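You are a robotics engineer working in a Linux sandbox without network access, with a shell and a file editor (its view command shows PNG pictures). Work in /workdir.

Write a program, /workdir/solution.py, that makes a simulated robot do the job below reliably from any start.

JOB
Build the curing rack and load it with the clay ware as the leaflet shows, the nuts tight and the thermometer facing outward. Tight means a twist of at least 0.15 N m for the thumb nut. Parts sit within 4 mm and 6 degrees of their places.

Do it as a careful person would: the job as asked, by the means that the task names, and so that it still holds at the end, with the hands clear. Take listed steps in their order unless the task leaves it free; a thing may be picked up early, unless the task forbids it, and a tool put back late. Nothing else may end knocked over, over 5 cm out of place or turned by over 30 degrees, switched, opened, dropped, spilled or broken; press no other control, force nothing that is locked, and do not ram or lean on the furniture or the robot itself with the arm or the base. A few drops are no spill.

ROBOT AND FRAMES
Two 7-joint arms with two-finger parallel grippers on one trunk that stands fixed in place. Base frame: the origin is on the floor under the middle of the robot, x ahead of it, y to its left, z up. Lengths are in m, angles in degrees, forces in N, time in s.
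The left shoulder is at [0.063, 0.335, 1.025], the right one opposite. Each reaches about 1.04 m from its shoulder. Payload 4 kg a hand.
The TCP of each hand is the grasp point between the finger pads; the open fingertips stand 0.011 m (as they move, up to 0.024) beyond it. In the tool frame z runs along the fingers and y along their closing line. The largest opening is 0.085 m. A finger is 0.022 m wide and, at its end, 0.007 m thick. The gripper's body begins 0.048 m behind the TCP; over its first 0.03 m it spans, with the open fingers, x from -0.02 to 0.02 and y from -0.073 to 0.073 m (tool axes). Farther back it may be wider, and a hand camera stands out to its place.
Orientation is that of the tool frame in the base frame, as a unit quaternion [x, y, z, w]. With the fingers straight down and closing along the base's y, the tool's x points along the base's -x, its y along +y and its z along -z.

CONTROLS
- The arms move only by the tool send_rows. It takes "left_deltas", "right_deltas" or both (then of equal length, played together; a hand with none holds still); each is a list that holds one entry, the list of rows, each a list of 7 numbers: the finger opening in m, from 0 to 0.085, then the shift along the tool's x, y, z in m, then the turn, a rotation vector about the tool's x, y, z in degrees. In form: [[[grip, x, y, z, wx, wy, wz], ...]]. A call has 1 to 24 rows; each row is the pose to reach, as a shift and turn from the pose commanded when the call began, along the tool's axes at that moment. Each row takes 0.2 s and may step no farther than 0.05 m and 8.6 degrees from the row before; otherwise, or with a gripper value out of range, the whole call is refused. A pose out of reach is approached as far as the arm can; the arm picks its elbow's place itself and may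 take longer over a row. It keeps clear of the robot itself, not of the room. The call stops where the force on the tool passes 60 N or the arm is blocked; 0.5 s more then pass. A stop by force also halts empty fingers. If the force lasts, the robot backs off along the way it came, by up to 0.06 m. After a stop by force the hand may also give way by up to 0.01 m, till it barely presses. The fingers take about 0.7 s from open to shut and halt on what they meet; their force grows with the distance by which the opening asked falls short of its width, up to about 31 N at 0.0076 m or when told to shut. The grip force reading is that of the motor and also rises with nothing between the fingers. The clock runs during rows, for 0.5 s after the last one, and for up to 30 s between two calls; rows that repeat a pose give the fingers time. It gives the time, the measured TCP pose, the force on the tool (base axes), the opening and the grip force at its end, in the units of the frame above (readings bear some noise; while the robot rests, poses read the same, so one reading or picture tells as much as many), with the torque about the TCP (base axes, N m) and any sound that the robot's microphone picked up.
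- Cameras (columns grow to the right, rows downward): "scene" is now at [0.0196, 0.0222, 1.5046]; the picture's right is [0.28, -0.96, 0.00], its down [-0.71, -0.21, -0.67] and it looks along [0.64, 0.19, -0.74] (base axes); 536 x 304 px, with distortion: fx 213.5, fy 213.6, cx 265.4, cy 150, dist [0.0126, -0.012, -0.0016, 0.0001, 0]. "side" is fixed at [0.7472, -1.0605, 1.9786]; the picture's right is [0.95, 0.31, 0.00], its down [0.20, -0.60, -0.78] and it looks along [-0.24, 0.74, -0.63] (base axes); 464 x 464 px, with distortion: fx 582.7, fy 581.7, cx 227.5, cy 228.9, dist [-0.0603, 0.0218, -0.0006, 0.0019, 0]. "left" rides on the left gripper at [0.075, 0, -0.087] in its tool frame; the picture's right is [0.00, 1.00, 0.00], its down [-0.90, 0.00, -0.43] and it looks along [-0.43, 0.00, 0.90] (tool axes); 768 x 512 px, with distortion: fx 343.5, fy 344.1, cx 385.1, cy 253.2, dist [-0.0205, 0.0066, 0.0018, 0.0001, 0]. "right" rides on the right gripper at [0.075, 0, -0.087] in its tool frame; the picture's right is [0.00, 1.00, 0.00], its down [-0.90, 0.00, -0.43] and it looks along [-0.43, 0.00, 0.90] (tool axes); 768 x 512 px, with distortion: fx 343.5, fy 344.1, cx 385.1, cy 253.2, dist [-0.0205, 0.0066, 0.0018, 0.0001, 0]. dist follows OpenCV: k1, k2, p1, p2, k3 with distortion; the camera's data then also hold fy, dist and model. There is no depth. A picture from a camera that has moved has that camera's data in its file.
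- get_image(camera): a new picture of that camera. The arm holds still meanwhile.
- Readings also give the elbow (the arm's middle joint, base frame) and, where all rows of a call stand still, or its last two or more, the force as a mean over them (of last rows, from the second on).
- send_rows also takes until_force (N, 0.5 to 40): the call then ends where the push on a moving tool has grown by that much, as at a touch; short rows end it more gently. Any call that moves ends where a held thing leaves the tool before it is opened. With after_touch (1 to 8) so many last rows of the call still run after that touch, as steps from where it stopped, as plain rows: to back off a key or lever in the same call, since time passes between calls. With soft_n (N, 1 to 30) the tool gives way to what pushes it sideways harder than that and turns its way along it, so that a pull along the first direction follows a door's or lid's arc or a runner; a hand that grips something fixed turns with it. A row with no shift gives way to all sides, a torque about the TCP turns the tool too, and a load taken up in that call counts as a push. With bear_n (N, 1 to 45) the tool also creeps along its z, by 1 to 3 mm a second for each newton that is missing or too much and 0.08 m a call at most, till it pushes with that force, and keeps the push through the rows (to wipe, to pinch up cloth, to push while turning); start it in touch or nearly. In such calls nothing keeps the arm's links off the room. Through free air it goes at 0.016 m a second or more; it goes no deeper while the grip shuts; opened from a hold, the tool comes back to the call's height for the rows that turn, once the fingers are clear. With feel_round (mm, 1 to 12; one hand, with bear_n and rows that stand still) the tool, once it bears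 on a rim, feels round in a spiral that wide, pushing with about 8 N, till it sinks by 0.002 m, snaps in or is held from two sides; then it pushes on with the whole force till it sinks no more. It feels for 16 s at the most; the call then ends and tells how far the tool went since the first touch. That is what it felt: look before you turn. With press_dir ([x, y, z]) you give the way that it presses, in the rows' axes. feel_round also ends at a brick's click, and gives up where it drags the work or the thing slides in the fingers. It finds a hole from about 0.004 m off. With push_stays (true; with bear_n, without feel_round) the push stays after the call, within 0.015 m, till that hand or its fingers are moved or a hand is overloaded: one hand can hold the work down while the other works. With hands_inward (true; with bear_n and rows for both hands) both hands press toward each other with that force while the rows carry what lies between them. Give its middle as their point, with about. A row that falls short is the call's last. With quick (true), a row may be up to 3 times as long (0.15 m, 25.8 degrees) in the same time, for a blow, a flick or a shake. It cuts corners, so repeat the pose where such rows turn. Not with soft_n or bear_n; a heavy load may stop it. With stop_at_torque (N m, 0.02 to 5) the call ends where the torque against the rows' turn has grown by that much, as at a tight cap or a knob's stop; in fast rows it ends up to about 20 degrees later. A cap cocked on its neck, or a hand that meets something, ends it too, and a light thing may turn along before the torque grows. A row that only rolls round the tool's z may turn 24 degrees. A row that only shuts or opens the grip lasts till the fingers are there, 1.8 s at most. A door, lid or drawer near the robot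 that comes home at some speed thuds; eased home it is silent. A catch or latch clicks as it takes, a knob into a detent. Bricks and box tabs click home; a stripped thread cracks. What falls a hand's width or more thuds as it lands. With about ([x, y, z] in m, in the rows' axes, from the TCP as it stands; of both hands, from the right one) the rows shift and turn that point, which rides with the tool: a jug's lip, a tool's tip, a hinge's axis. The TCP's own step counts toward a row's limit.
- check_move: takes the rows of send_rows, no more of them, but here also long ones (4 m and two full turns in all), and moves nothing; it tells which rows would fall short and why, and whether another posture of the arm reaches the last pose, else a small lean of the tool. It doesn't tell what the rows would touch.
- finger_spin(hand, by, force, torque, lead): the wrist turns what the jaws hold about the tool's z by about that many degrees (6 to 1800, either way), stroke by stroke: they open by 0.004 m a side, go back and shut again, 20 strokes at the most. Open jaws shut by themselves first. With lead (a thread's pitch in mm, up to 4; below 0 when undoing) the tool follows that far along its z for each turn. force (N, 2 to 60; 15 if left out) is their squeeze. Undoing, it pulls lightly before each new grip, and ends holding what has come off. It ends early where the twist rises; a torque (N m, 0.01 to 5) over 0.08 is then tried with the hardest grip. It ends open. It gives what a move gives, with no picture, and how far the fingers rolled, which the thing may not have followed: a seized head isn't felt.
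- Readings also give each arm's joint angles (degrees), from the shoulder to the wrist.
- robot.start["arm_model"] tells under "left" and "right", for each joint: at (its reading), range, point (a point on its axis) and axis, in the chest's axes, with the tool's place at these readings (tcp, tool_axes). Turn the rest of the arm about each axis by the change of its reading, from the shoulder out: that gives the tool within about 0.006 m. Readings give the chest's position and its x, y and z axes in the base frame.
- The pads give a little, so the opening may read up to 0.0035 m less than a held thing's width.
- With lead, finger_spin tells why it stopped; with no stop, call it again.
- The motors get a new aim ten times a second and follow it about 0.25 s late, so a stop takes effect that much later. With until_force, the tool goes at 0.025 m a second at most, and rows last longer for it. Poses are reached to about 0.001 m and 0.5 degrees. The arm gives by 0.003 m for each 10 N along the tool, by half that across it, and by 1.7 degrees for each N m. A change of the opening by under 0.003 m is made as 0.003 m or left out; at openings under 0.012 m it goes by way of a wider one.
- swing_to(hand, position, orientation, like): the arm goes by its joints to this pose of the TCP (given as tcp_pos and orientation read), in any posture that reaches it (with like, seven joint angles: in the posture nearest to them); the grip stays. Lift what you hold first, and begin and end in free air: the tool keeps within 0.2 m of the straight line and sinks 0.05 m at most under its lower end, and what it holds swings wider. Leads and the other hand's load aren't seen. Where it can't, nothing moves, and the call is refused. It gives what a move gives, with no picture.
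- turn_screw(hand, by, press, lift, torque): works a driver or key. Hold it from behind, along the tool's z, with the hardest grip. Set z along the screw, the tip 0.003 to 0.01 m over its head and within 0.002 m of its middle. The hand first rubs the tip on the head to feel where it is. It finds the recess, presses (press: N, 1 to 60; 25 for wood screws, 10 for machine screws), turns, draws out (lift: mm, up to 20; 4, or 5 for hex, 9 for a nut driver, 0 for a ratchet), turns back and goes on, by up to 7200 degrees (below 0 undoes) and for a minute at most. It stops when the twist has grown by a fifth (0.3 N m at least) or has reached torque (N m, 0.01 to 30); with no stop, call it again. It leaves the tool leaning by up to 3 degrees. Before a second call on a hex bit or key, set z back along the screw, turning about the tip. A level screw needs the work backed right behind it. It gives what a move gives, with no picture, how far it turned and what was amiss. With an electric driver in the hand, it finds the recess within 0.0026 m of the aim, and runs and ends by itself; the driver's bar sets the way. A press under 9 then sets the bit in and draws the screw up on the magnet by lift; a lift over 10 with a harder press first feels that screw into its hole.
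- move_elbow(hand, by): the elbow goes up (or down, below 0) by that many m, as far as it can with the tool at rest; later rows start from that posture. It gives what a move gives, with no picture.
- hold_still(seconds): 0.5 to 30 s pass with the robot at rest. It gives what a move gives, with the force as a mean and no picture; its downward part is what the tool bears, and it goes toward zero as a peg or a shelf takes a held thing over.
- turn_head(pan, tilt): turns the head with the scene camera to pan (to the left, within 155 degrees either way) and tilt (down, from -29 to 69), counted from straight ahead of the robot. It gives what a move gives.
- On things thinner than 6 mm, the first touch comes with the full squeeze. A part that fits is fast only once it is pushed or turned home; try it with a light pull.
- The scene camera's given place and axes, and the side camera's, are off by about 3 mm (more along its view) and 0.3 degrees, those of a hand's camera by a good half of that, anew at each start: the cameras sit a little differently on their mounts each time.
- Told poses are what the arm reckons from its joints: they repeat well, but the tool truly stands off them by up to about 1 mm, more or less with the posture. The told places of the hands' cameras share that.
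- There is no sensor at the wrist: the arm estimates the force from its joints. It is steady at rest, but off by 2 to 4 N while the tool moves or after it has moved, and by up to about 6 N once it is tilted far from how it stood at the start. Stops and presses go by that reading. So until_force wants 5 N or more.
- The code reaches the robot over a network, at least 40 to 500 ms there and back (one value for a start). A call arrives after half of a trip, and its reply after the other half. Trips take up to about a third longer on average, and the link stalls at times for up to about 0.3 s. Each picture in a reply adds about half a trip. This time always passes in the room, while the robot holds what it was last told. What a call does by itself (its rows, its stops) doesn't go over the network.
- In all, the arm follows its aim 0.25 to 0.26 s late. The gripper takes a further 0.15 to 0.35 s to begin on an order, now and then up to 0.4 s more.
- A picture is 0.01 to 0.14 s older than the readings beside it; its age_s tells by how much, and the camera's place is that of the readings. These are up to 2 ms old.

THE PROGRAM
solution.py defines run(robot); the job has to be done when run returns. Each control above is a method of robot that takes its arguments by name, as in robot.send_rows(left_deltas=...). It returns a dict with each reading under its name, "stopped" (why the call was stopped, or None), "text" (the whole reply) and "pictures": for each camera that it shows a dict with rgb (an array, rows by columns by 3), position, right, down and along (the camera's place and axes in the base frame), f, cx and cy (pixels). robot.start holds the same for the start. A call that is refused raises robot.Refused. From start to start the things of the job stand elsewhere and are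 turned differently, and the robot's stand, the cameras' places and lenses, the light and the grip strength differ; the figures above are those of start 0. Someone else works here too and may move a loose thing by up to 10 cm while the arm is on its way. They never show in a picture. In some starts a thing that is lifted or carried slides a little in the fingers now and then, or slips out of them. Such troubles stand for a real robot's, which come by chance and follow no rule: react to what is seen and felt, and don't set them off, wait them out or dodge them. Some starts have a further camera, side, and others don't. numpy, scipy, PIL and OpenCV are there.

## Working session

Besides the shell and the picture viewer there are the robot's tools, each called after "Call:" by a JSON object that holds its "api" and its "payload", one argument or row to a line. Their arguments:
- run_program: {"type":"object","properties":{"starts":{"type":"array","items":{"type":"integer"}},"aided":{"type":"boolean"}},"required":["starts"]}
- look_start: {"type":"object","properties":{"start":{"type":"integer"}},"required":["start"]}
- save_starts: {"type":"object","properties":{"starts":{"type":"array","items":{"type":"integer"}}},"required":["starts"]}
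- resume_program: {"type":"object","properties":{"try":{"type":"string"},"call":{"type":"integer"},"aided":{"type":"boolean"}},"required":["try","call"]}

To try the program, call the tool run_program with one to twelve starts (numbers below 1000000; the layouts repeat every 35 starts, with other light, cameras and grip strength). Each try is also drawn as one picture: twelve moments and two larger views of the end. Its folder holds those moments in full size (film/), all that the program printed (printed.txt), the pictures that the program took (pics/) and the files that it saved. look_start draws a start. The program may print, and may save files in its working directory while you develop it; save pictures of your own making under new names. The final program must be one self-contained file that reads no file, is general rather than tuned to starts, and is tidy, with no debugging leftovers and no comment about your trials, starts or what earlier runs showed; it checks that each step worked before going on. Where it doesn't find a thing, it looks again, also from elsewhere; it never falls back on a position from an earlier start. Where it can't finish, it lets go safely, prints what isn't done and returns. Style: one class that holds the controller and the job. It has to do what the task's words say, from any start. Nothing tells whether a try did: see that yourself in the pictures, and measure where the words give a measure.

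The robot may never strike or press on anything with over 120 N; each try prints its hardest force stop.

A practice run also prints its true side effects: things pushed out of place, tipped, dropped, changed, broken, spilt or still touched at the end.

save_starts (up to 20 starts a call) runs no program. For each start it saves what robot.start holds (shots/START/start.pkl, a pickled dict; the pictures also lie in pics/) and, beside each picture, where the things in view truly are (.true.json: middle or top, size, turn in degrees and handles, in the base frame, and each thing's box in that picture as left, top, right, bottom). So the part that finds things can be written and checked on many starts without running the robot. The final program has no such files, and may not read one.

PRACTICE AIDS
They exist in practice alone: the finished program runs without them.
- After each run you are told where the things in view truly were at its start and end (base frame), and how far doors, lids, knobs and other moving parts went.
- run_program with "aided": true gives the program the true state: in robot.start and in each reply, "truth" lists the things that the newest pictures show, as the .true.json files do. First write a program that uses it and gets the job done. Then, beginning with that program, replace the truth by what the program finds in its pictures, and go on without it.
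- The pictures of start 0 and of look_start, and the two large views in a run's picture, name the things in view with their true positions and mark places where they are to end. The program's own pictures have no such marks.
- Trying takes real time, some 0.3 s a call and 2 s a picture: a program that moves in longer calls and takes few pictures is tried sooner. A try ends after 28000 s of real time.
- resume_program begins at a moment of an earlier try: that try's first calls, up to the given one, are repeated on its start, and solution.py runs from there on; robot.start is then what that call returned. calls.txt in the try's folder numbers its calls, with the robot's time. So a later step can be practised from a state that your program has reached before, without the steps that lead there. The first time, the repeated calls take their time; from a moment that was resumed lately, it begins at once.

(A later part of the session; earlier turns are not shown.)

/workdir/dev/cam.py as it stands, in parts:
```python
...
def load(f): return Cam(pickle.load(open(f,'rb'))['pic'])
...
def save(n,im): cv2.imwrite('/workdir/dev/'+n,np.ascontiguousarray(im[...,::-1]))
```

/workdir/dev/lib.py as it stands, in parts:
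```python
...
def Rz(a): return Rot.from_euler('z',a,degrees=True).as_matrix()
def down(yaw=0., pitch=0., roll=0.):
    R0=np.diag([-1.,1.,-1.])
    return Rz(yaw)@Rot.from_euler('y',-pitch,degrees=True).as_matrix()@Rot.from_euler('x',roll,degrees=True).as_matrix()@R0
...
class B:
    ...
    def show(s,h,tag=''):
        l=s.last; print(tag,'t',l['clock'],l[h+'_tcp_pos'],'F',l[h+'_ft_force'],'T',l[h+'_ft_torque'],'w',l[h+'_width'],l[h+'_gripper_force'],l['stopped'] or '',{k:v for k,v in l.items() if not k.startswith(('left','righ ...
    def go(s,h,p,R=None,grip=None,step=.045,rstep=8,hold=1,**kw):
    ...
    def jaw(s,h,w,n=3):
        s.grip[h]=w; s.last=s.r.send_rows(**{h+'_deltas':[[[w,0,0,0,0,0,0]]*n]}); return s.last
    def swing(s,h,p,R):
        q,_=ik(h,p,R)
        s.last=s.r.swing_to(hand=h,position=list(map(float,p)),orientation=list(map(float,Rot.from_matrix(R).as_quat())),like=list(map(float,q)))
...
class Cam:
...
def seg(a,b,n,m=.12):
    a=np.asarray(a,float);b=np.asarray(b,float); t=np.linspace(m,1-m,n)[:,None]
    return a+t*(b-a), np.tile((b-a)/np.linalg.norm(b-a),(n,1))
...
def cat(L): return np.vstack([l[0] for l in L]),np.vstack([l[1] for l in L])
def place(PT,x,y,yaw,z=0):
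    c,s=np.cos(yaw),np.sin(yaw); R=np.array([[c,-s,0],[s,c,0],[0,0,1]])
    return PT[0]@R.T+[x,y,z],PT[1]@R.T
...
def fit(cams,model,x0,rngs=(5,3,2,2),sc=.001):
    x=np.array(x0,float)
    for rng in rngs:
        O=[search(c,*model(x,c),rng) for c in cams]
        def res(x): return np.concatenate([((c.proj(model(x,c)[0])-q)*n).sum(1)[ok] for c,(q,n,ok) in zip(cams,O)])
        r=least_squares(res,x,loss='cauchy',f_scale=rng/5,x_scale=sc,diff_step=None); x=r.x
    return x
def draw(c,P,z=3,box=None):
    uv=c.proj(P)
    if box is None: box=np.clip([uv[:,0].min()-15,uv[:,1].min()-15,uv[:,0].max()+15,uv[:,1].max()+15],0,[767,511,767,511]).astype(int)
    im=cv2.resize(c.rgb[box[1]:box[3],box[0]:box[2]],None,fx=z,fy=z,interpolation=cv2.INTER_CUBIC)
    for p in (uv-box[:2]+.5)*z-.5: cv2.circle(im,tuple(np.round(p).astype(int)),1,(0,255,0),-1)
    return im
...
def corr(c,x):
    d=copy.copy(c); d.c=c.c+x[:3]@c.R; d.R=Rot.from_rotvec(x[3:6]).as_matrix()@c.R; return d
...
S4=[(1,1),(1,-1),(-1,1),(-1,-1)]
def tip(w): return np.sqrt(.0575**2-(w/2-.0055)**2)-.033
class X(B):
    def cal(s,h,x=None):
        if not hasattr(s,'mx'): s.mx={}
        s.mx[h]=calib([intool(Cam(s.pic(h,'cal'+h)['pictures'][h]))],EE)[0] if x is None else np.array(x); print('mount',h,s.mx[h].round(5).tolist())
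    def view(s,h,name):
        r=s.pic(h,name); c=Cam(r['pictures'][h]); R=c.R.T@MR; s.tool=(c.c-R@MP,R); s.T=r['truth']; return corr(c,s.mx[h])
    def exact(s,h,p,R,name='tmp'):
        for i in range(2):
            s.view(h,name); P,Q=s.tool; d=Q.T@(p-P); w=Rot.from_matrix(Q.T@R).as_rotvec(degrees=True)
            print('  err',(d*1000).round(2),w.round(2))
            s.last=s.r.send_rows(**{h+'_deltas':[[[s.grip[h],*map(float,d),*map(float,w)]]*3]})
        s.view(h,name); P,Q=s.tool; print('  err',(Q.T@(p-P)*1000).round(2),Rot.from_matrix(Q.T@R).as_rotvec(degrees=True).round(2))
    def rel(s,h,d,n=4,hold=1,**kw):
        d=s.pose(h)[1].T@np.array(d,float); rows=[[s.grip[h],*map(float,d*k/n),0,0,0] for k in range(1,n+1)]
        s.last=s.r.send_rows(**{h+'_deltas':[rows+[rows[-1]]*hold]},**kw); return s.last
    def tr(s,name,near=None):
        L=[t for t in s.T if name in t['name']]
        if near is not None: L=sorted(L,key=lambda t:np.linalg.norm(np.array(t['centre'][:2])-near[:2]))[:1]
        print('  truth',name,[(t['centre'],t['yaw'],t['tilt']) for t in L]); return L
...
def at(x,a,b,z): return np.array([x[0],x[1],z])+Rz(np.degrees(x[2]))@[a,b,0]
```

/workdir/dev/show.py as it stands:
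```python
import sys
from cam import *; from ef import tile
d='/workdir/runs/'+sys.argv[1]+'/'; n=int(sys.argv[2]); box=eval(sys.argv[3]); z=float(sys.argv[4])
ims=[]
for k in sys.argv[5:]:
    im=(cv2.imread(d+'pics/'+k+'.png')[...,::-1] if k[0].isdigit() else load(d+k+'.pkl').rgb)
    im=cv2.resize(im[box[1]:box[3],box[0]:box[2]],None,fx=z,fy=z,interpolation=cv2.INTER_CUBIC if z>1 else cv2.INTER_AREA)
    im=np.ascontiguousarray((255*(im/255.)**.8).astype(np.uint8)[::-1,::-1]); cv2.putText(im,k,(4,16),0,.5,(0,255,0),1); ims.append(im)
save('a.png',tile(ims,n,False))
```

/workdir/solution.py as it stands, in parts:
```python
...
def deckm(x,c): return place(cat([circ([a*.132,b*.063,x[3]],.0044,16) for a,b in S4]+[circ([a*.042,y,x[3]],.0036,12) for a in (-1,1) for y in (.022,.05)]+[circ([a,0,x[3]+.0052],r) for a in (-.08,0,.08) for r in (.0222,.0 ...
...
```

View /workdir/dev/a.png

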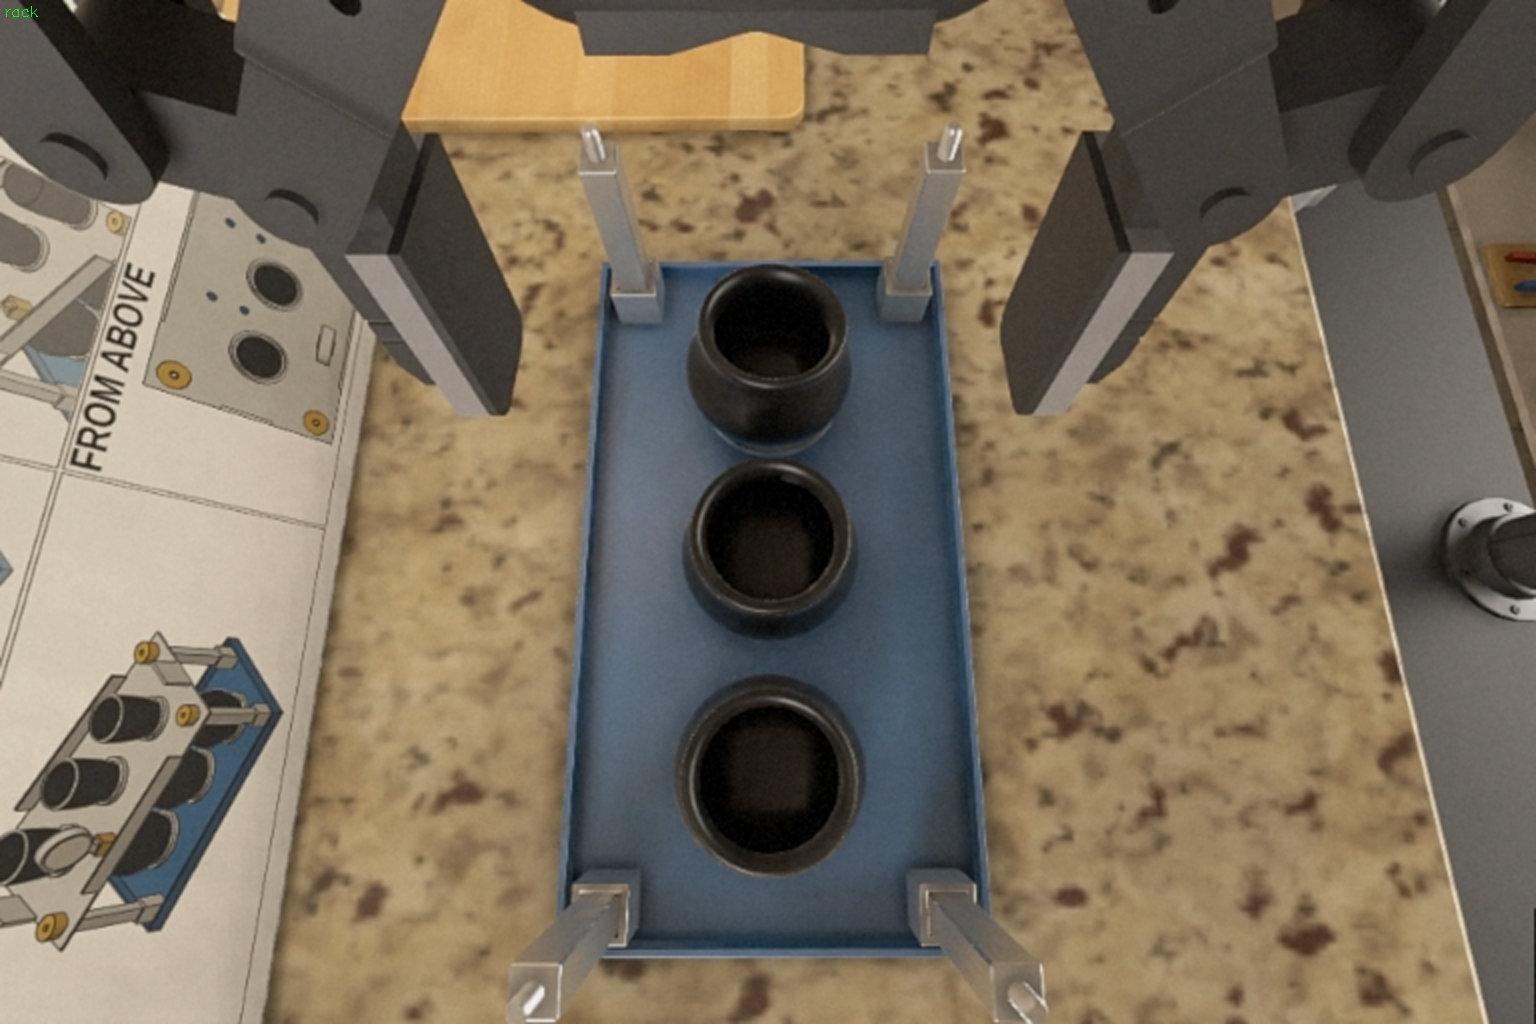

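```bash
cd /workdir/dev; cat >> lib.py <<'E'
def box(c,size,yaw,cam,n=(3,3,6),bottom=False):
    R=Rz(np.degrees(yaw)); h=np.array(size)/2; e=(cam.c-c)@R; L=[]
    for k in range(3):
        i,j=(k+1)%3,(k+2)%3
        for a in (1,-1):
            for b in (1,-1):
                if a*e[i]>h[i] or b*e[j]>h[j]:
                    p=np.zeros(3); p[i]=a*h[i]; p[j]=b*h[j]; d=np.eye(3)[k]*h[k]
                    if k<2 and p[2]<0 and not bottom: continue
                    L.append(seg(c+R@(p-d),c+R@(p+d),n[k]))
    return cat(L)
def rackm(x0,c):
    x0=np.array(x0); L=[]
    for a,b in S4: L+=[box(at(x0,a*.132,b*.063,.984),[.014,.014,.058],x0[2],c),box(at(x0,a*.132,b*.063,.931),[.0208,.0208,.024],x0[2],c,(3,3,2))]
    P,T=cat(L); return place((P-[x0[0],x0[1],0],T),0,0,-x0[2])
def fitrack(c,x0):
    m=rackm(x0,c); return fit([c],lambda x,c:place(m,*x),x0),m
E
cat > t1.py <<'E'
from lib import *
from cam import save
D=pickle.load(open('../runs/011_start3/rack.pkl','rb')); c=corr(Cam(D['pic']),np.array([-0.00052, 0.00061, 0.00243, -0.00075, 6e-05, -0.00229]))
x,m=fitrack(c,[.468,.041,np.radians(-90.4)]); print(x[:2],np.degrees(x[2]))
x4=fit([c],lambda x,c:place(m,*x),np.r_[x,0]); print(x4[:2],np.degrees(x4[2]),x4[3])
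for a,b in S4: print(at(x,a*.132,b*.063,0))
save('a.png',draw(c,place(m,*x)[0],3)[::-1,::-1])
E
python3 t1.py
```

```text
[0.4678 0.0413] -89.94417090478977
[0.4679 0.0413] -89.95395518119552 -0.00016888493909942458
[ 0.531  -0.0906  0.    ]
[ 0.405  -0.0907  0.    ]
[0.5307 0.1734 0.    ]
[0.4047 0.1733 0.    ]
```

View /workdir/dev/a.png

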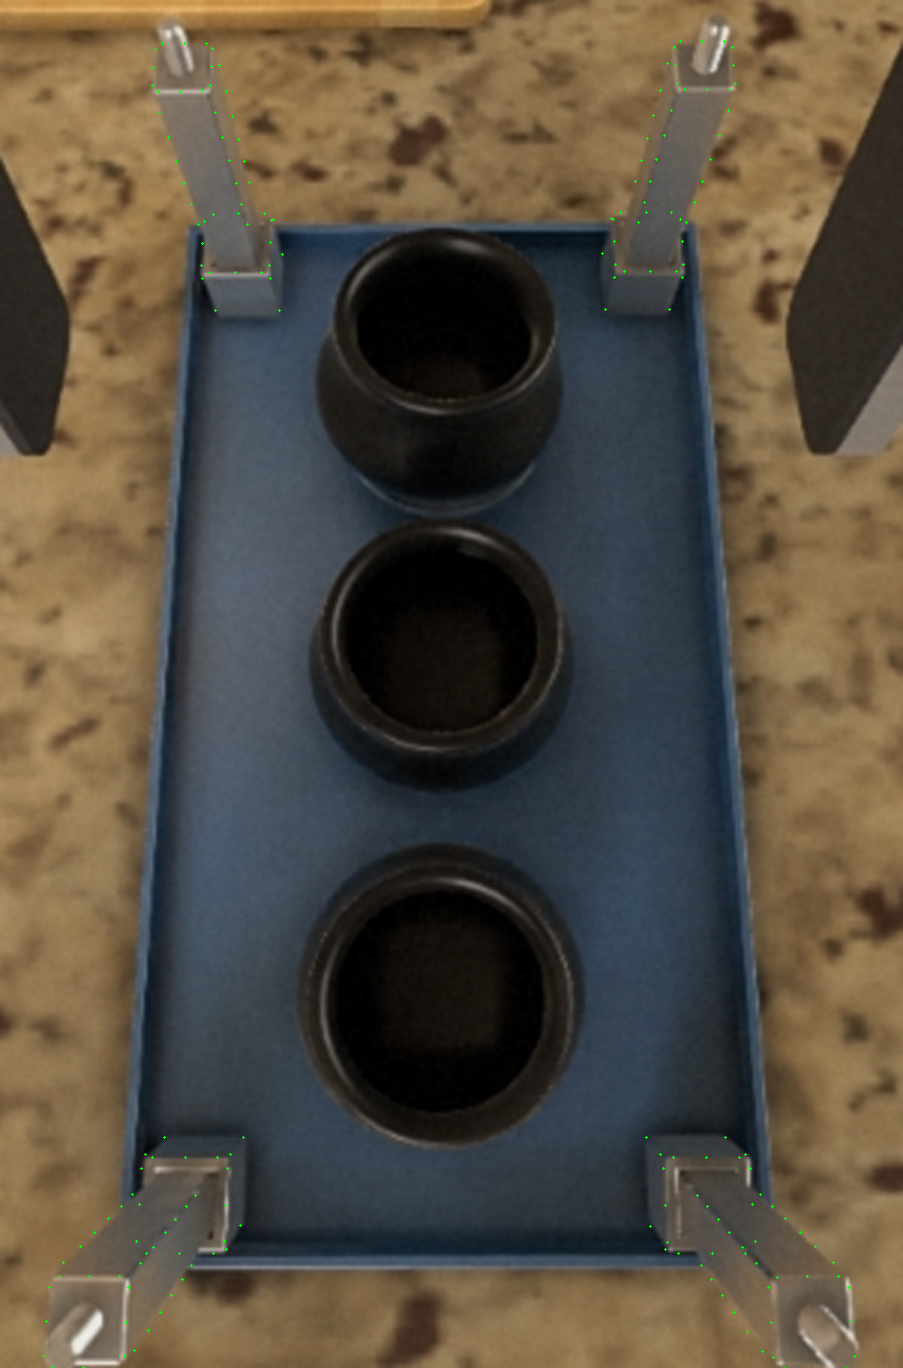

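```bash
cd /workdir; cat dev/lib.py > solution.py; cat >> solution.py <<'E'
def run(robot):
    b=X(robot); h='left'; b.grip[h]=.085
    b.cal('left',[-0.00052, 0.00061, 0.00243, -0.00075, 6e-05, -0.00229]); b.cal('right',[0.00189, 0.00046, 0.00026, 0.00061, -0.00088, -0.00024])
    x=np.array([.468,.041,np.radians(-90)])
    for z in (1.16,1.1):
        b.go(h,[.468,.041,z],down(-180,0)); c=b.view(h,f'rack{z}'); x,_=fitrack(c,x); print('rack',x[:2],np.degrees(x[2]))
    R=down(-90); b.go(h,[.595,.342,1.1],R,grip=.07); b.go(h,[.595,.342,1.0],R); c=b.view(h,'deck'); d=fit([c],lambda x,c:deckm(np.r_[x,.928],c),[.595,.342,0]); print('deck',d[:2],np.degrees(d[2]))
    R=down(-90+np.degrees(d[2])); z=.9285+tip(.052)
    b.go(h,[d[0],d[1],z+.015],R); b.exact(h,np.array([d[0],d[1],z+.0005]),R,'dlow'); b.jaw(h,0); b.show(h,'shut')
    b.rel(h,[0,0,.04],8,3); b.show(h,'up'); b.view(h,'dheld'); b.tr('deck')
    b.go(h,[d[0]-.05,d[1],1.075],R,step=.02)
    R=down(-90+np.degrees(x[2])); b.go(h,[x[0],x[1]+.1,1.075],R,step=.02,rstep=4); b.go(h,[x[0],x[1],1.056],R,step=.02)
    c=b.view(h,'dover0'); P,Q=b.tool
    d=fit([c],lambda x,c:deckm(x,c),[P[0],P[1],x[2],P[2]-.0205]); print('held',d[:2],np.degrees(d[2]),d[3],P); b.tr('deck')
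    R=Rz(np.degrees(x[2]-d[2]))@Q; p=P+[x[0]-d[0],x[1]-d[1],1.0325-d[3]]
    b.exact(h,p,R,'dover'); b.tr('deck'); b.show(h,'over')
    b.rel(h,[0,0,-.008],8,until_force=6); b.show(h,'touch'); b.view(h,'don'); b.tr('deck'); b.tr('post')
    if b.last['stopped']: return
    b.rel(h,[0,0,-.012],8,until_force=6); b.show(h,'touch'); b.view(h,'don2'); b.tr('deck'); b.tr('post')
    b.jaw(h,.07); b.rel(h,[0,0,.07]); b.view(h,'dafter'); b.tr('deck')
    b.go(h,[.35,.3,1.15],down(-90)); h='right'
    R=down(90); b.go(h,[.485,-.413,1.03],R,grip=.05); z=.925+.003+tip(.026)
    b.go(h,[.485,-.413,z+.015],R); b.exact(h,np.array([.485,-.413,z]),R,'nlow'); b.jaw(h,0); b.show(h,'shut'); b.go(h,[.485,-.413,1.1],R); b.view(h,'nheld'); b.tr('nut')
    g=at(x,.132,-.063,1.027); b.go(h,np.r_[g[:2],1.1],R); b.view(h,'nhigh'); b.go(h,g+[0,0,.04],R); b.exact(h,g+[0,0,.003+tip(.026)+.004],R,'nover'); b.tr('nut',g); b.tr('post',g); b.show(h,'over')
    b.rel(h,[0,0,-.016],12,until_force=6); b.show(h,'touch'); b.view(h,'ntouch'); b.tr('nut',g)
    for k in range(2):
        b.last=robot.finger_spin(hand=h,by=360,force=15,torque=.2,lead=1); b.show(h,'spin'); print(b.last['text']); b.view(h,f'nspin{k}'); b.tr('nut',g); b.tr('pan')
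E
```

```text
(no output)
```

Call:
{"api": "resume_program", "payload": {
  "try": "011_start3",
  "call": 114,
  "aided": true
}}

```text
start 3: the program crashed; ended at 233 s after 7 calls; force stops 0; side effects: none; picture: runs/012_start3/film.png
truly, at the start (base frame, m): blue oven pan middle [0.47, 0.042, 0.929], turned -91.0 degrees; upper deck middle [0.595, 0.342, 0.941], turned 0.0 degrees; square post middle [0.48, 0.467, 0.979], turned -90.0 degrees; square post middle [0.55, 0.467, 0.979], turned -90.0 degrees; square post middle [0.62, 0.467, 0.979], turned -90.0 degrees; square post middle [0.69, 0.467, 0.979], turned -90.0 degrees; little clay pot middle [0.462, -0.215, 0.955], turned -164.0 degrees; clay beaker middle [0.495, -0.342, 0.951], turned -90.0 degrees; little clay pot middle [0.599, -0.248, 0.955], turned -90.0 degrees; clay beaker middle [0.582, -0.347, 0.951], turned 9.0 degrees; little clay pot middle [0.703, -0.248, 0.955], turned -90.0 degrees; clay beaker middle [0.728, -0.336, 0.951], turned 167.0 degrees; oven thermometer middle [0.73, -0.408, 0.958], turned -90.0 degrees; thumb nut middle [0.485, -0.413, 0.932], turned -90.0 degrees; thumb nut middle [0.543, -0.413, 0.932], turned -90.0 degrees; thumb nut middle [0.601, -0.413, 0.932], turned -90.0 degrees
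truly, at the end (base frame, m): blue oven pan middle [0.468, 0.041, 0.929], turned -90.0 degrees; upper deck middle [0.595, 0.342, 0.941], turned 0.0 degrees; square post middle [0.531, -0.091, 0.973], turned -90.0 degrees; square post middle [0.53, 0.173, 0.973], turned -90.0 degrees; square post middle [0.405, -0.092, 0.973], turned -90.0 degrees; square post middle [0.404, 0.173, 0.973], turned -90.0 degrees; little clay pot middle [0.469, 0.123, 0.949], turned -163.0 degrees; clay beaker middle [0.495, -0.342, 0.951], turned -90.0 degrees; little clay pot middle [0.468, 0.04, 0.949], turned -19.0 degrees; clay beaker middle [0.582, -0.347, 0.951], turned 9.0 degrees; little clay pot middle [0.469, -0.041, 0.952], turned -18.0 degrees; clay beaker middle [0.728, -0.336, 0.951], turned 167.0 degrees; oven thermometer middle [0.73, -0.408, 0.958], turned -90.0 degrees; thumb nut middle [0.485, -0.413, 0.932], turned -90.0 degrees; thumb nut middle [0.543, -0.413, 0.932], turned -90.0 degrees; thumb nut middle [0.601, -0.413, 0.932], turned -90.0 degrees
mount left [-0.00052, 0.00061, 0.00243, -0.00075, 6e-05, -0.00229]
mount right [0.00189, 0.00046, 0.00026, 0.00061, -0.00088, -0.00024]
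rack [0.468  0.0418] -89.82163336518754
rack [0.468  0.0415] -89.82485003410085
Traceback (most recent call last):
  File "solution.py", line 198, in run
    R=down(-90); b.go(h,[.595,.342,1.1],R,grip=.07); b.go(h,[.595,.342,1.0],R); c=b.view(h,'deck'); d=fit([c],lambda x,c:deckm(np.r_[x,.928],c),[.595,.342,0]); print('deck',d[:2],np.degrees(d[2]))
                                                                                                      ~~~^^^^^^^^^^^^^^^^^^^^^^^^^^^^^^^^^^^^^^^^^^^^^^^^^^^^^
  File "solution.py", line 101, in fit
    O=[search(c,*model(x,c),rng) for c in cams]
                 ~~~~~^^^^^
  File "solution.py", line 198, in <lambda>
    R=down(-90); b.go(h,[.595,.342,1.1],R,grip=.07); b.go(h,[.595,.342,1.0],R); c=b.view(h,'deck'); d=fit([c],lambda x,c:deckm(np.r_[x,.928],c),[.595,.342,0]); print('deck',d[:2],np.degrees(d[2]))
                                                                                                                         ^^^^^
NameError: name 'deckm' is not defined. Did you mean: 'rackm'?
```

```bash
cd /workdir; grep -h '^def deckm' runs/011_start3/solution.py >> dev/lib.py; python3 - <<'E'
s=open('solution.py').read(); r=s[s.index('def run(robot)'):]
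open('solution.py','w').write(open('dev/lib.py').read()+r)
E
```

```text
(no output)
```

Call:
{"api": "resume_program", "payload": {
  "try": "011_start3",
  "call": 114,
  "aided": true
}}

```text
start 3: the program ran to its end; ended at 345 s after 57 calls; force stops 0; side effects: none; picture: runs/013_start3/film.png
truly, at the start (base frame, m): blue oven pan middle [0.47, 0.042, 0.929], turned -91.0 degrees; upper deck middle [0.595, 0.342, 0.941], turned 0.0 degrees; square post middle [0.48, 0.467, 0.979], turned -90.0 degrees; square post middle [0.55, 0.467, 0.979], turned -90.0 degrees; square post middle [0.62, 0.467, 0.979], turned -90.0 degrees; square post middle [0.69, 0.467, 0.979], turned -90.0 degrees; little clay pot middle [0.462, -0.215, 0.955], turned -164.0 degrees; clay beaker middle [0.495, -0.342, 0.951], turned -90.0 degrees; little clay pot middle [0.599, -0.248, 0.955], turned -90.0 degrees; clay beaker middle [0.582, -0.347, 0.951], turned 9.0 degrees; little clay pot middle [0.703, -0.248, 0.955], turned -90.0 degrees; clay beaker middle [0.728, -0.336, 0.951], turned 167.0 degrees; oven thermometer middle [0.73, -0.408, 0.958], turned -90.0 degrees; thumb nut middle [0.485, -0.413, 0.932], turned -90.0 degrees; thumb nut middle [0.543, -0.413, 0.932], turned -90.0 degrees; thumb nut middle [0.601, -0.413, 0.932], turned -90.0 degrees
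truly, at the end (base frame, m): blue oven pan middle [0.467, 0.041, 0.929], turned -90.0 degrees; upper deck middle [0.467, 0.043, 1.03], turned -91.0 degrees; square post middle [0.529, -0.091, 0.973], turned -90.0 degrees; square post middle [0.53, 0.173, 0.973], turned -90.0 degrees; square post middle [0.403, -0.09, 0.973], turned -93.0 degrees; square post middle [0.404, 0.174, 0.973], turned -90.0 degrees; little clay pot middle [0.468, 0.124, 0.949], turned -164.0 degrees; clay beaker middle [0.495, -0.342, 0.951], turned -90.0 degrees; little clay pot middle [0.467, 0.04, 0.949], turned -19.0 degrees; clay beaker middle [0.582, -0.347, 0.951], turned 9.0 degrees; little clay pot middle [0.467, -0.04, 0.952], turned -19.0 degrees; clay beaker middle [0.728, -0.336, 0.951], turned 167.0 degrees; oven thermometer middle [0.73, -0.408, 0.958], turned -90.0 degrees; thumb nut middle [0.546, -0.142, 0.928], turned 155.0 degrees; thumb nut middle [0.543, -0.413, 0.932], turned -90.0 degrees; thumb nut middle [0.601, -0.413, 0.932], turned -90.0 degrees
 -0.07, 0.0] w 0.0261 25.3 stopped in row 9 (right hand): the force on the tool changed by as much as was asked; the commanded pose now lies on the row's line, as far along as the tool got 
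  truth nut [([0.405, -0.091, 1.03], -90.0, 0)]
spin t 322.2 [0.405, -0.0894, 1.0451] F [-1.7, -0.2, -0.4] T [0.2, 0.0, -0.05] w 0.0057 24.3 the grip shut on nothing {'heard': 'thud', 'fingers rolled': 200.0, 'strokes': 2}
clock: 322.2
left_tcp_pos: [0.3494, 0.2995, 1.1504]
left_orientation: [0.708, 0.707, 0.0, 0.001]
left_ft_force: [1.2, -1.2, 0.5]
left_mean force: [1.16, -1.21, 0.7]
left_ft_torque: [0.03, 0.11, -0.06]
left_width: 0.0708
left_gripper_force: 0.1
left_joint angles: [3.9, -3.2, -1.6, 90.4, -0.2, 92.6, -95.4]
left_elbow: [0.0369, 0.3371, 1.445]
right_tcp_pos: [0.405, -0.0894, 1.0451]
right_orientation: [0.82, 0.572, 0.0, -0.005]
right_ft_force: [-1.7, -0.2, -0.4]
right_mean force: [-1.76, -0.11, -0.41]
right_ft_torque: [0.2, 0.0, -0.05]
right_width: 0.0057
right_gripper_force: 24.3
right_joint angles: [-7.0, 28.7, -65.5, 86.4, 25.6, 81.6, 10.4]
right_elbow: [0.2539, -0.363, 1.397]
chest position: [-0.0002, -0.0001, 1.0247]
chest axes: [[1.0, 0.0, 0.0], [0.0, 1.0, 0.0], [0.0, 0.0, 1.0]]
head pan, tilt: [4.2, 46.6]
heard: thud
fingers rolled: 200.0
strokes: 2
stopped: the grip shut on nothing
  truth nut [([0.546, -0.142, 0.928], 155.0, 90)]
  truth pan [([0.467, 0.041, 0.929], -90.0, 0)]
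spin t 344.7 [0.4036, -0.0897, 1.0443] F [-0.8, -0.7, -1.7] T [0.2, -0.05, 0.02] w 0.0129 0.0  {'fingers rolled': 360.0, 'strokes': 3}
clock: 344.7
left_tcp_pos: [0.3494, 0.2995, 1.1505]
left_orientation: [0.708, 0.707, 0.0, 0.001]
left_ft_force: [0.9, -2.0, 0.2]
left_mean force: [0.84, -2.11, 0.2]
left_ft_torque: [0.21, 0.19, -0.07]
left_width: 0.0708
left_gripper_force: 0.0
left_joint angles: [3.9, -3.2, -1.6, 90.4, -0.2, 92.6, -95.4]
left_elbow: [0.0369, 0.3371, 1.445]
right_tcp_pos: [0.4036, -0.0897, 1.0443]
right_orientation: [-0.574, 0.819, 0.005, 0.002]
right_ft_force: [-0.8, -0.7, -1.7]
right_mean force: [-0.87, -0.81, -1.57]
right_ft_torque: [0.2, -0.05, 0.02]
right_width: 0.0129
right_gripper_force: 0.0
right_joint angles: [32.1, 15.7, -3.0, 88.3, 0.2, 75.8, -145.0]
right_elbow: [0.159, -0.274, 1.4298]
chest position: [-0.0002, -0.0001, 1.0247]
chest axes: [[1.0, 0.0, 0.0], [0.0, 1.0, 0.0], [0.0, 0.0, 1.0]]
head pan, tilt: [4.2, 46.6]
fingers rolled: 360.0
strokes: 3
  truth nut [([0.546, -0.142, 0.928], 155.0, 90)]
  truth pan [([0.467, 0.041, 0.929], -90.0, 0)]
```

```bash
cd /workdir; head -48 runs/013_start3/printed.txt | cut -c1-250; cat runs/013_start3/calls.txt | sed -n '140,$p' | tr '\n' ';'; cd dev; python3 show.py 013_start3 2 184,100,584,400 2 nheld nover ntouch nspin0
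```

```text
mount left [-0.00052, 0.00061, 0.00243, -0.00075, 6e-05, -0.00229]
mount right [0.00189, 0.00046, 0.00026, 0.00061, -0.00088, -0.00024]
rack [0.4682 0.0416] -89.83178114562227
rack [0.468  0.0418] -89.8832059115072
deck [0.5953 0.3438] 0.06213243864465453
  err [-1.32  0.53 14.98] [-0.17 -0.07 -0.08]
  err [-0.18  0.16  0.4 ] [-0.14 -0.06 -0.09]
  err [-0.14  0.14 -0.44] [ 0.36 -0.1   0.42]
shut t 239.3 [0.5955, 0.3429, 0.949] F [0.0, -1.4, 1.8] T [0.06, -0.28, 0.06] w 0.0519 25.6  
up t 242.2 [0.5958, 0.3431, 0.9888] F [0.4, -2.2, -4.1] T [0.01, 0.09, -0.18] w 0.0519 25.7  
  truth deck [([0.595, 0.342, 0.981], 0.0, 0)]
held [0.4682 0.0431] -89.94405425474618 1.0344194170490613 [0.4687 0.0431 1.0565]
  truth deck [([0.468, 0.042, 1.048], -90.0, 0)]
  err [-0.17  1.36  1.52] [-0.01 -0.   -0.07]
  err [-0.53 -0.04 -0.16] [-0.01  0.02 -0.07]
  err [ 0.47 -0.11  0.44] [-0.02  0.02 -0.08]
  truth deck [([0.467, 0.041, 1.047], -90.0, 0)]
over t 255.7 [0.4685, 0.0404, 1.0548] F [-0.4, -1.0, -4.6] T [-0.01, -0.05, 0.05] w 0.0519 25.8  
touch t 258.5 [0.4692, 0.0403, 1.0459] F [0.2, -1.9, -4.2] T [0.24, -0.04, -0.03] w 0.0519 26.3  
  truth deck [([0.468, 0.041, 1.038], -90.0, 0)]
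  truth post [([0.531, -0.091, 0.973], -90.0, 0), ([0.53, 0.173, 0.973], -90.0, 0), ([0.405, -0.092, 0.973], -90.0, 0), ([0.404, 0.173, 0.973], -90.0, 0)]
touch t 261.8 [0.4692, 0.0406, 1.038] F [-0.5, -2.0, -2.7] T [0.54, -0.08, 0.17] w 0.0519 25.8 stopped in row 9 (left hand): the force on the tool changed by as much as was asked; the commanded pose now lies on the row's line, as far along as the too
  truth deck [([0.468, 0.041, 1.03], -90.0, 0)]
  truth post [([0.531, -0.091, 0.973], -90.0, 0), ([0.53, 0.173, 0.973], -90.0, 0), ([0.405, -0.092, 0.973], -90.0, 0), ([0.404, 0.173, 0.973], -90.0, 0)]
  truth deck [([0.468, 0.041, 1.03], -90.0, 0)]
  err [ 1.23  0.35 14.18] [-0.25  0.07  0.23]
  err [-0.11 -0.25  0.78] [ 0.15 -0.01 -0.29]
  err [0.04 0.67 0.12] [-0.36  0.03  0.22]
shut t 277.4 [0.485, -0.4136, 0.9523] F [-0.7, -1.5, 0.5] T [0.09, -0.02, 0.0] w 0.0261 25.9  
  truth nut [([0.484, -0.413, 1.08], -90.0, 0), ([0.543, -0.413, 0.932], -90.0, 0), ([0.601, -0.413, 0.932], -90.0, 0)]
  err [0.11 0.85 9.71] [-0.17 -0.06 -0.04]
  err [-0.26 -0.43 -0.37] [ 0.32 -0.12 -0.04]
  err [-0.    0.55 -0.32] [-0.2  -0.08 -0.04]
  truth nut [([0.405, -0.091, 1.038], -90.0, 0)]
  truth post [([0.405, -0.092, 0.973], -90.0, 0)]
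over t 286.5 [0.4053, -0.0912, 1.0579] F [-0.9, -0.1, -2.0] T [0.01, -0.06, -0.01] w 0.0261 26.4  
touch t 289.3 [0.4054, -0.0906, 1.05] F [-1.1, -0.4, -0.1] T [0.05, -0.07, 0.0] w 0.0261 25.3 stopped in row 9 (right hand): the force on the tool changed by as much as was asked; the commanded pose now lies on the row's line, as far along as the too
  truth nut [([0.405, -0.091, 1.03], -90.0, 0)]
spin t 322.2 [0.405, -0.0894, 1.0451] F [-1.7, -0.2, -0.4] T [0.2, 0.0, -0.05] w 0.0057 24.3 the grip shut on nothing {'heard': 'thud', 'fingers rolled': 200.0, 'strokes': 2}
clock: 322.2
left_tcp_pos: [0.3494, 0.2995, 1.1504]
left_orientation: [0.708, 0.707, 0.0, 0.001]
left_ft_force: [1.2, -1.2, 0.5]
left_mean force: [1.16, -1.21, 0.7]
left_ft_torque: [0.03, 0.11, -0.06]
left_width: 0.0708
left_gripper_force: 0.1
left_joint angles: [3.9, -3.2, -1.6, 90.4, -0.2, 92.6, -95.4]
140 258.5 s send_rows;141 258.7 s get_image;142 261.8 s send_rows;143 262.0 s get_image;144 263.8 s send_rows;145 265.4 s send_rows;146 265.6 s get_image;147 269.0 s send_rows;148 270.7 s send_rows;149 272.0 s send_rows;150 272.2 s get_image;151 273.6 s send_rows;152 273.8 s get_image;153 275.2 s send_rows;154 275.4 s get_image;155 277.4 s send_rows;156 279.1 s send_rows;157 279.3 s get_image;158 282.0 s send_rows;159 282.2 s get_image;160 283.4 s send_rows;161 283.5 s get_image;162 284.9 s send_rows;163 285.1 s get_image;164 286.5 s send_rows;165 286.7 s get_image;166 289.3 s send_rows;167 289.5 s get_image;168 322.2 s finger_spin;169 322.4 s get_image;170 344.7 s finger_spin;171 344.9 s get_image;
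```

View /workdir/dev/a.png

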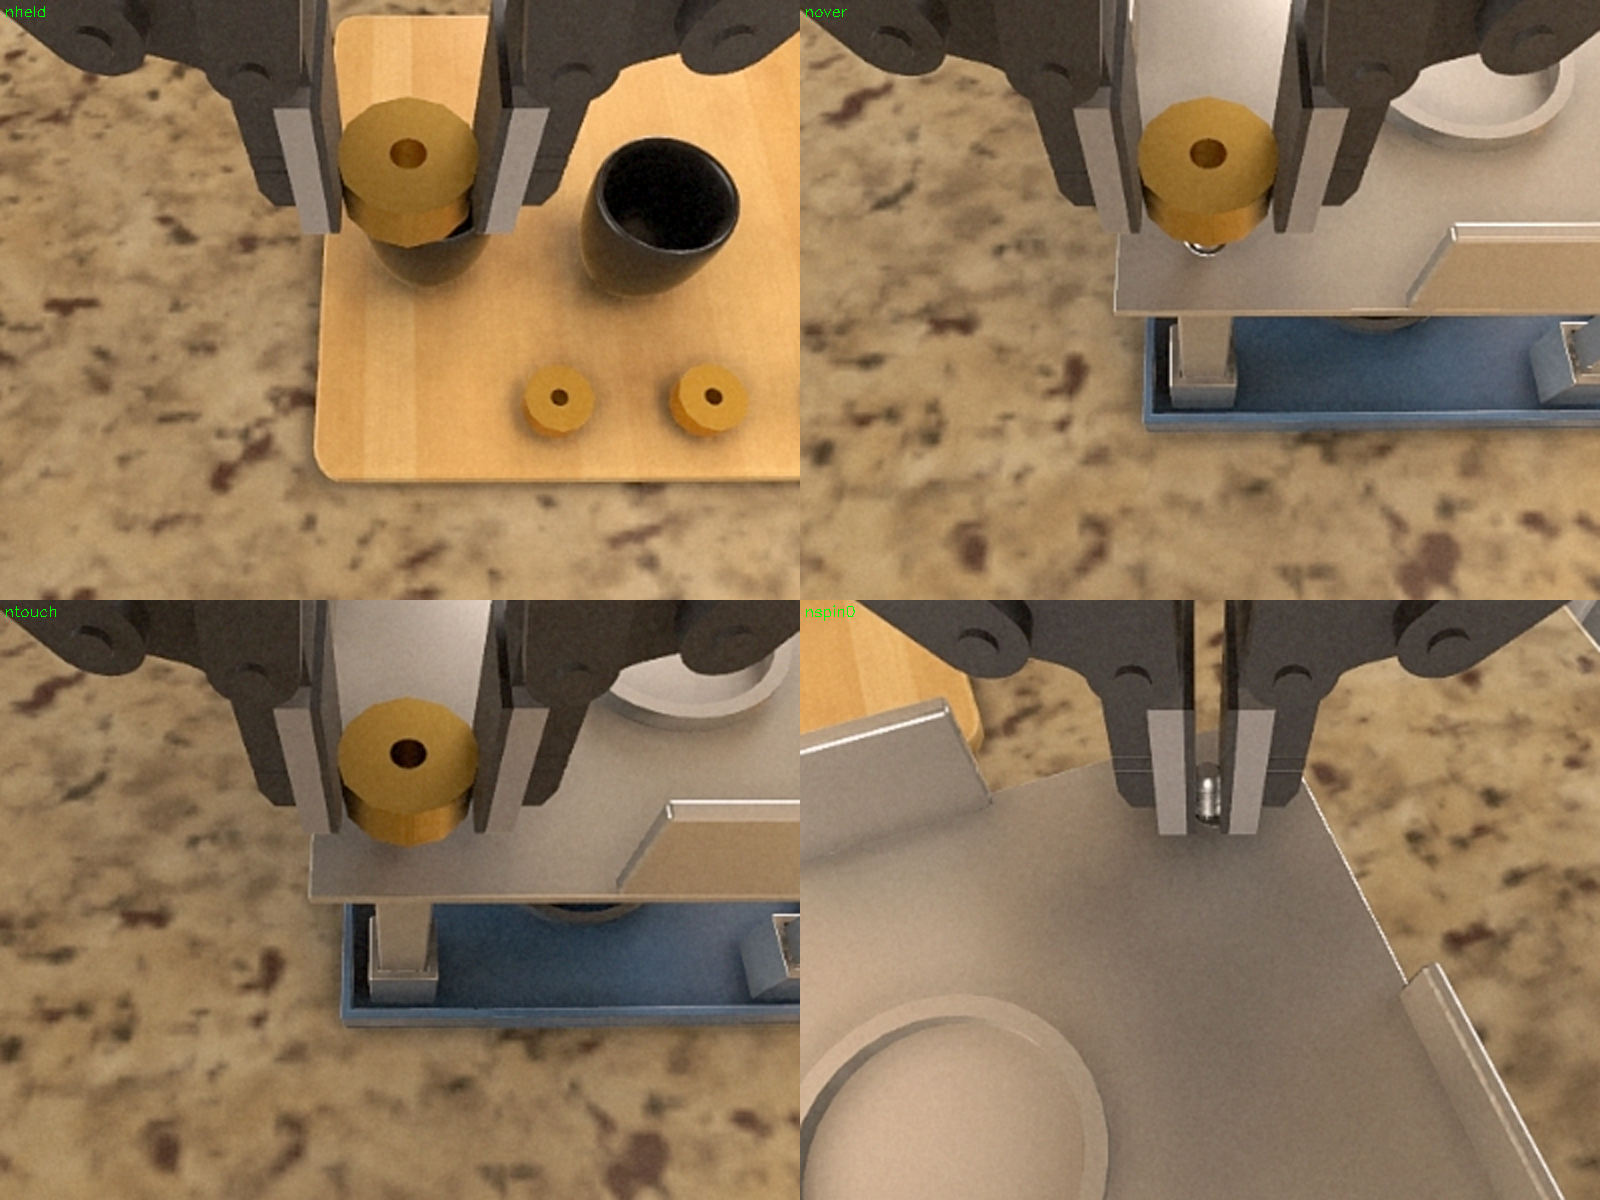

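```bash
cd /workdir; python3 - <<'E'
import pickle
for n in ['nheld','nover','ntouch','nspin0','nspin1']:
    l=pickle.load(open(f'runs/013_start3/{n}.pkl','rb'))['last']; print(n,{k:v for k,v in l.items() if k.startswith('right') and ('joint' in k or 'elbow' in k)})
E
ls runs/013_start3/film
```

```text
nheld {'right_joint angles': [-40.7, 22.1, -45.3, 75.7, 15.5, 88.5, -92.7], 'right_elbow': [0.1721, -0.4359, 1.4161], "right joints allow a turn about the tool's z of": [90.0, -300.0]}
nover {'right_joint angles': [0.9, 22.0, -49.3, 85.0, 16.9, 80.6, -140.8], 'right_elbow': [0.213, -0.3349, 1.417], "right joints allow a turn about the tool's z of": [40.0, -360.0]}
ntouch {'right_joint angles': [1.1, 22.2, -48.9, 86.1, 17.0, 79.3, -141.0], 'right_elbow': [0.2149, -0.335, 1.4159], "right joints allow a turn about the tool's z of": [40.0, -360.0]}
nspin0 {'right_joint angles': [-7.0, 28.7, -65.5, 86.4, 25.6, 81.6, 10.4], 'right_elbow': [0.2539, -0.363, 1.397]}
nspin1 {'right_joint angles': [32.1, 15.7, -3.0, 88.3, 0.2, 75.8, -145.0], 'right_elbow': [0.159, -0.274, 1.4298]}
00_222s.png
01_234s.png
02_234s.png
03_250s.png
04_264s.png
05_264s.png
06_279s.png
07_279s.png
08_322s.png
09_345s.png
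10_345s.png
11_345s.png
```

View /workdir/runs/013_start3/film.png

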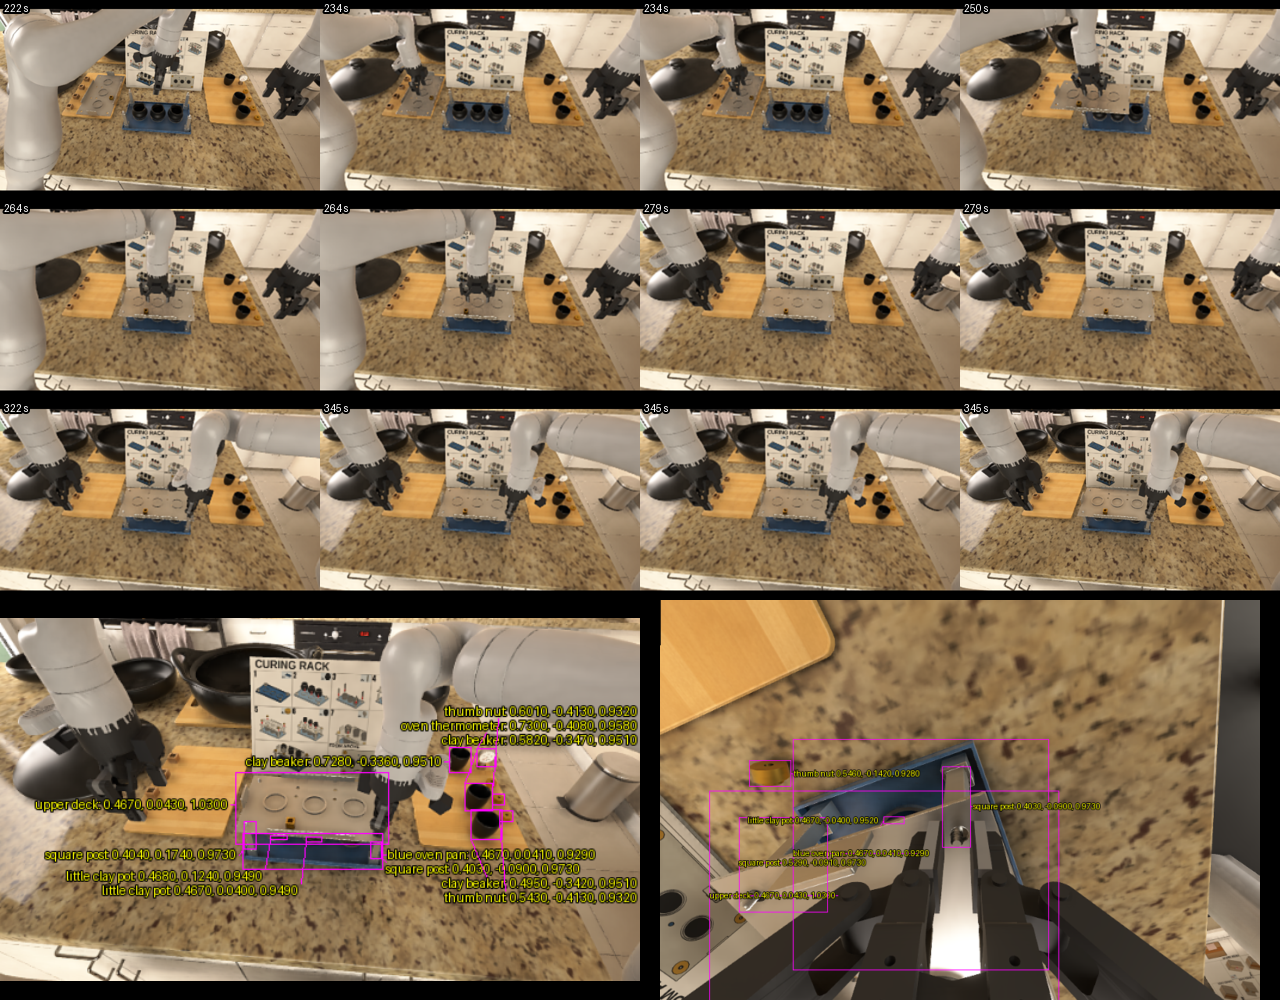

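```bash
cd /workdir; cat >> dev/lib.py <<'E'
def roll(b,h,a,step=15,dz=0,hold=1,**kw):
    n=int(np.ceil(abs(a)/step)); rows=[[b.grip[h],0,0,dz*k/n,0,0,a*k/n] for k in range(1,n+1)]
    b.last=b.r.send_rows(**{h+'_deltas':[rows+[rows[-1]]*hold]},**kw); return b.last
E
cat dev/lib.py > solution.py; cat >> solution.py <<'E'
def run(robot):
    b=X(robot); h='right'; b.grip[h]=0
    b.cal('left',[-0.00052, 0.00061, 0.00243, -0.00075, 6e-05, -0.00229]); b.cal('right',[0.00189, 0.00046, 0.00026, 0.00061, -0.00088, -0.00024])
    x=np.array([.468,.0408,np.radians(-89.9)])
    g=at(x,.132,-.063,1.027); R=down(10)
    b.swing(h,np.r_[g[:2],1.12],R); print(b.last['right_joint angles'])
    b.go(h,g+[0,0,.04],R); b.exact(h,g+[0,0,.003+tip(.026)+.002],R,'nover'); b.tr('nut',g); b.tr('post',g); b.show(h,'over')
    b.rel(h,[0,0,-.014],12,until_force=6); b.show(h,'touch'); b.view(h,'ntouch'); b.tr('nut',g)
    print({k:v for k,v in b.last.items() if 'allow' in k})
    for k in range(3):
        roll(b,h,100,10,bear_n=5,stop_at_torque=.3); b.show(h,'roll'); b.view(h,f'nroll{k}'); b.tr('nut',g); b.tr('post',g); print(b.last['right_joint angles'],b.tool[0])
    b.rel(h,[0,0,.002],2,2); b.show(h,'pull'); b.view(h,'npull'); b.tr('nut',g); b.tr('post',g)
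E
```

```text
(no output)
```

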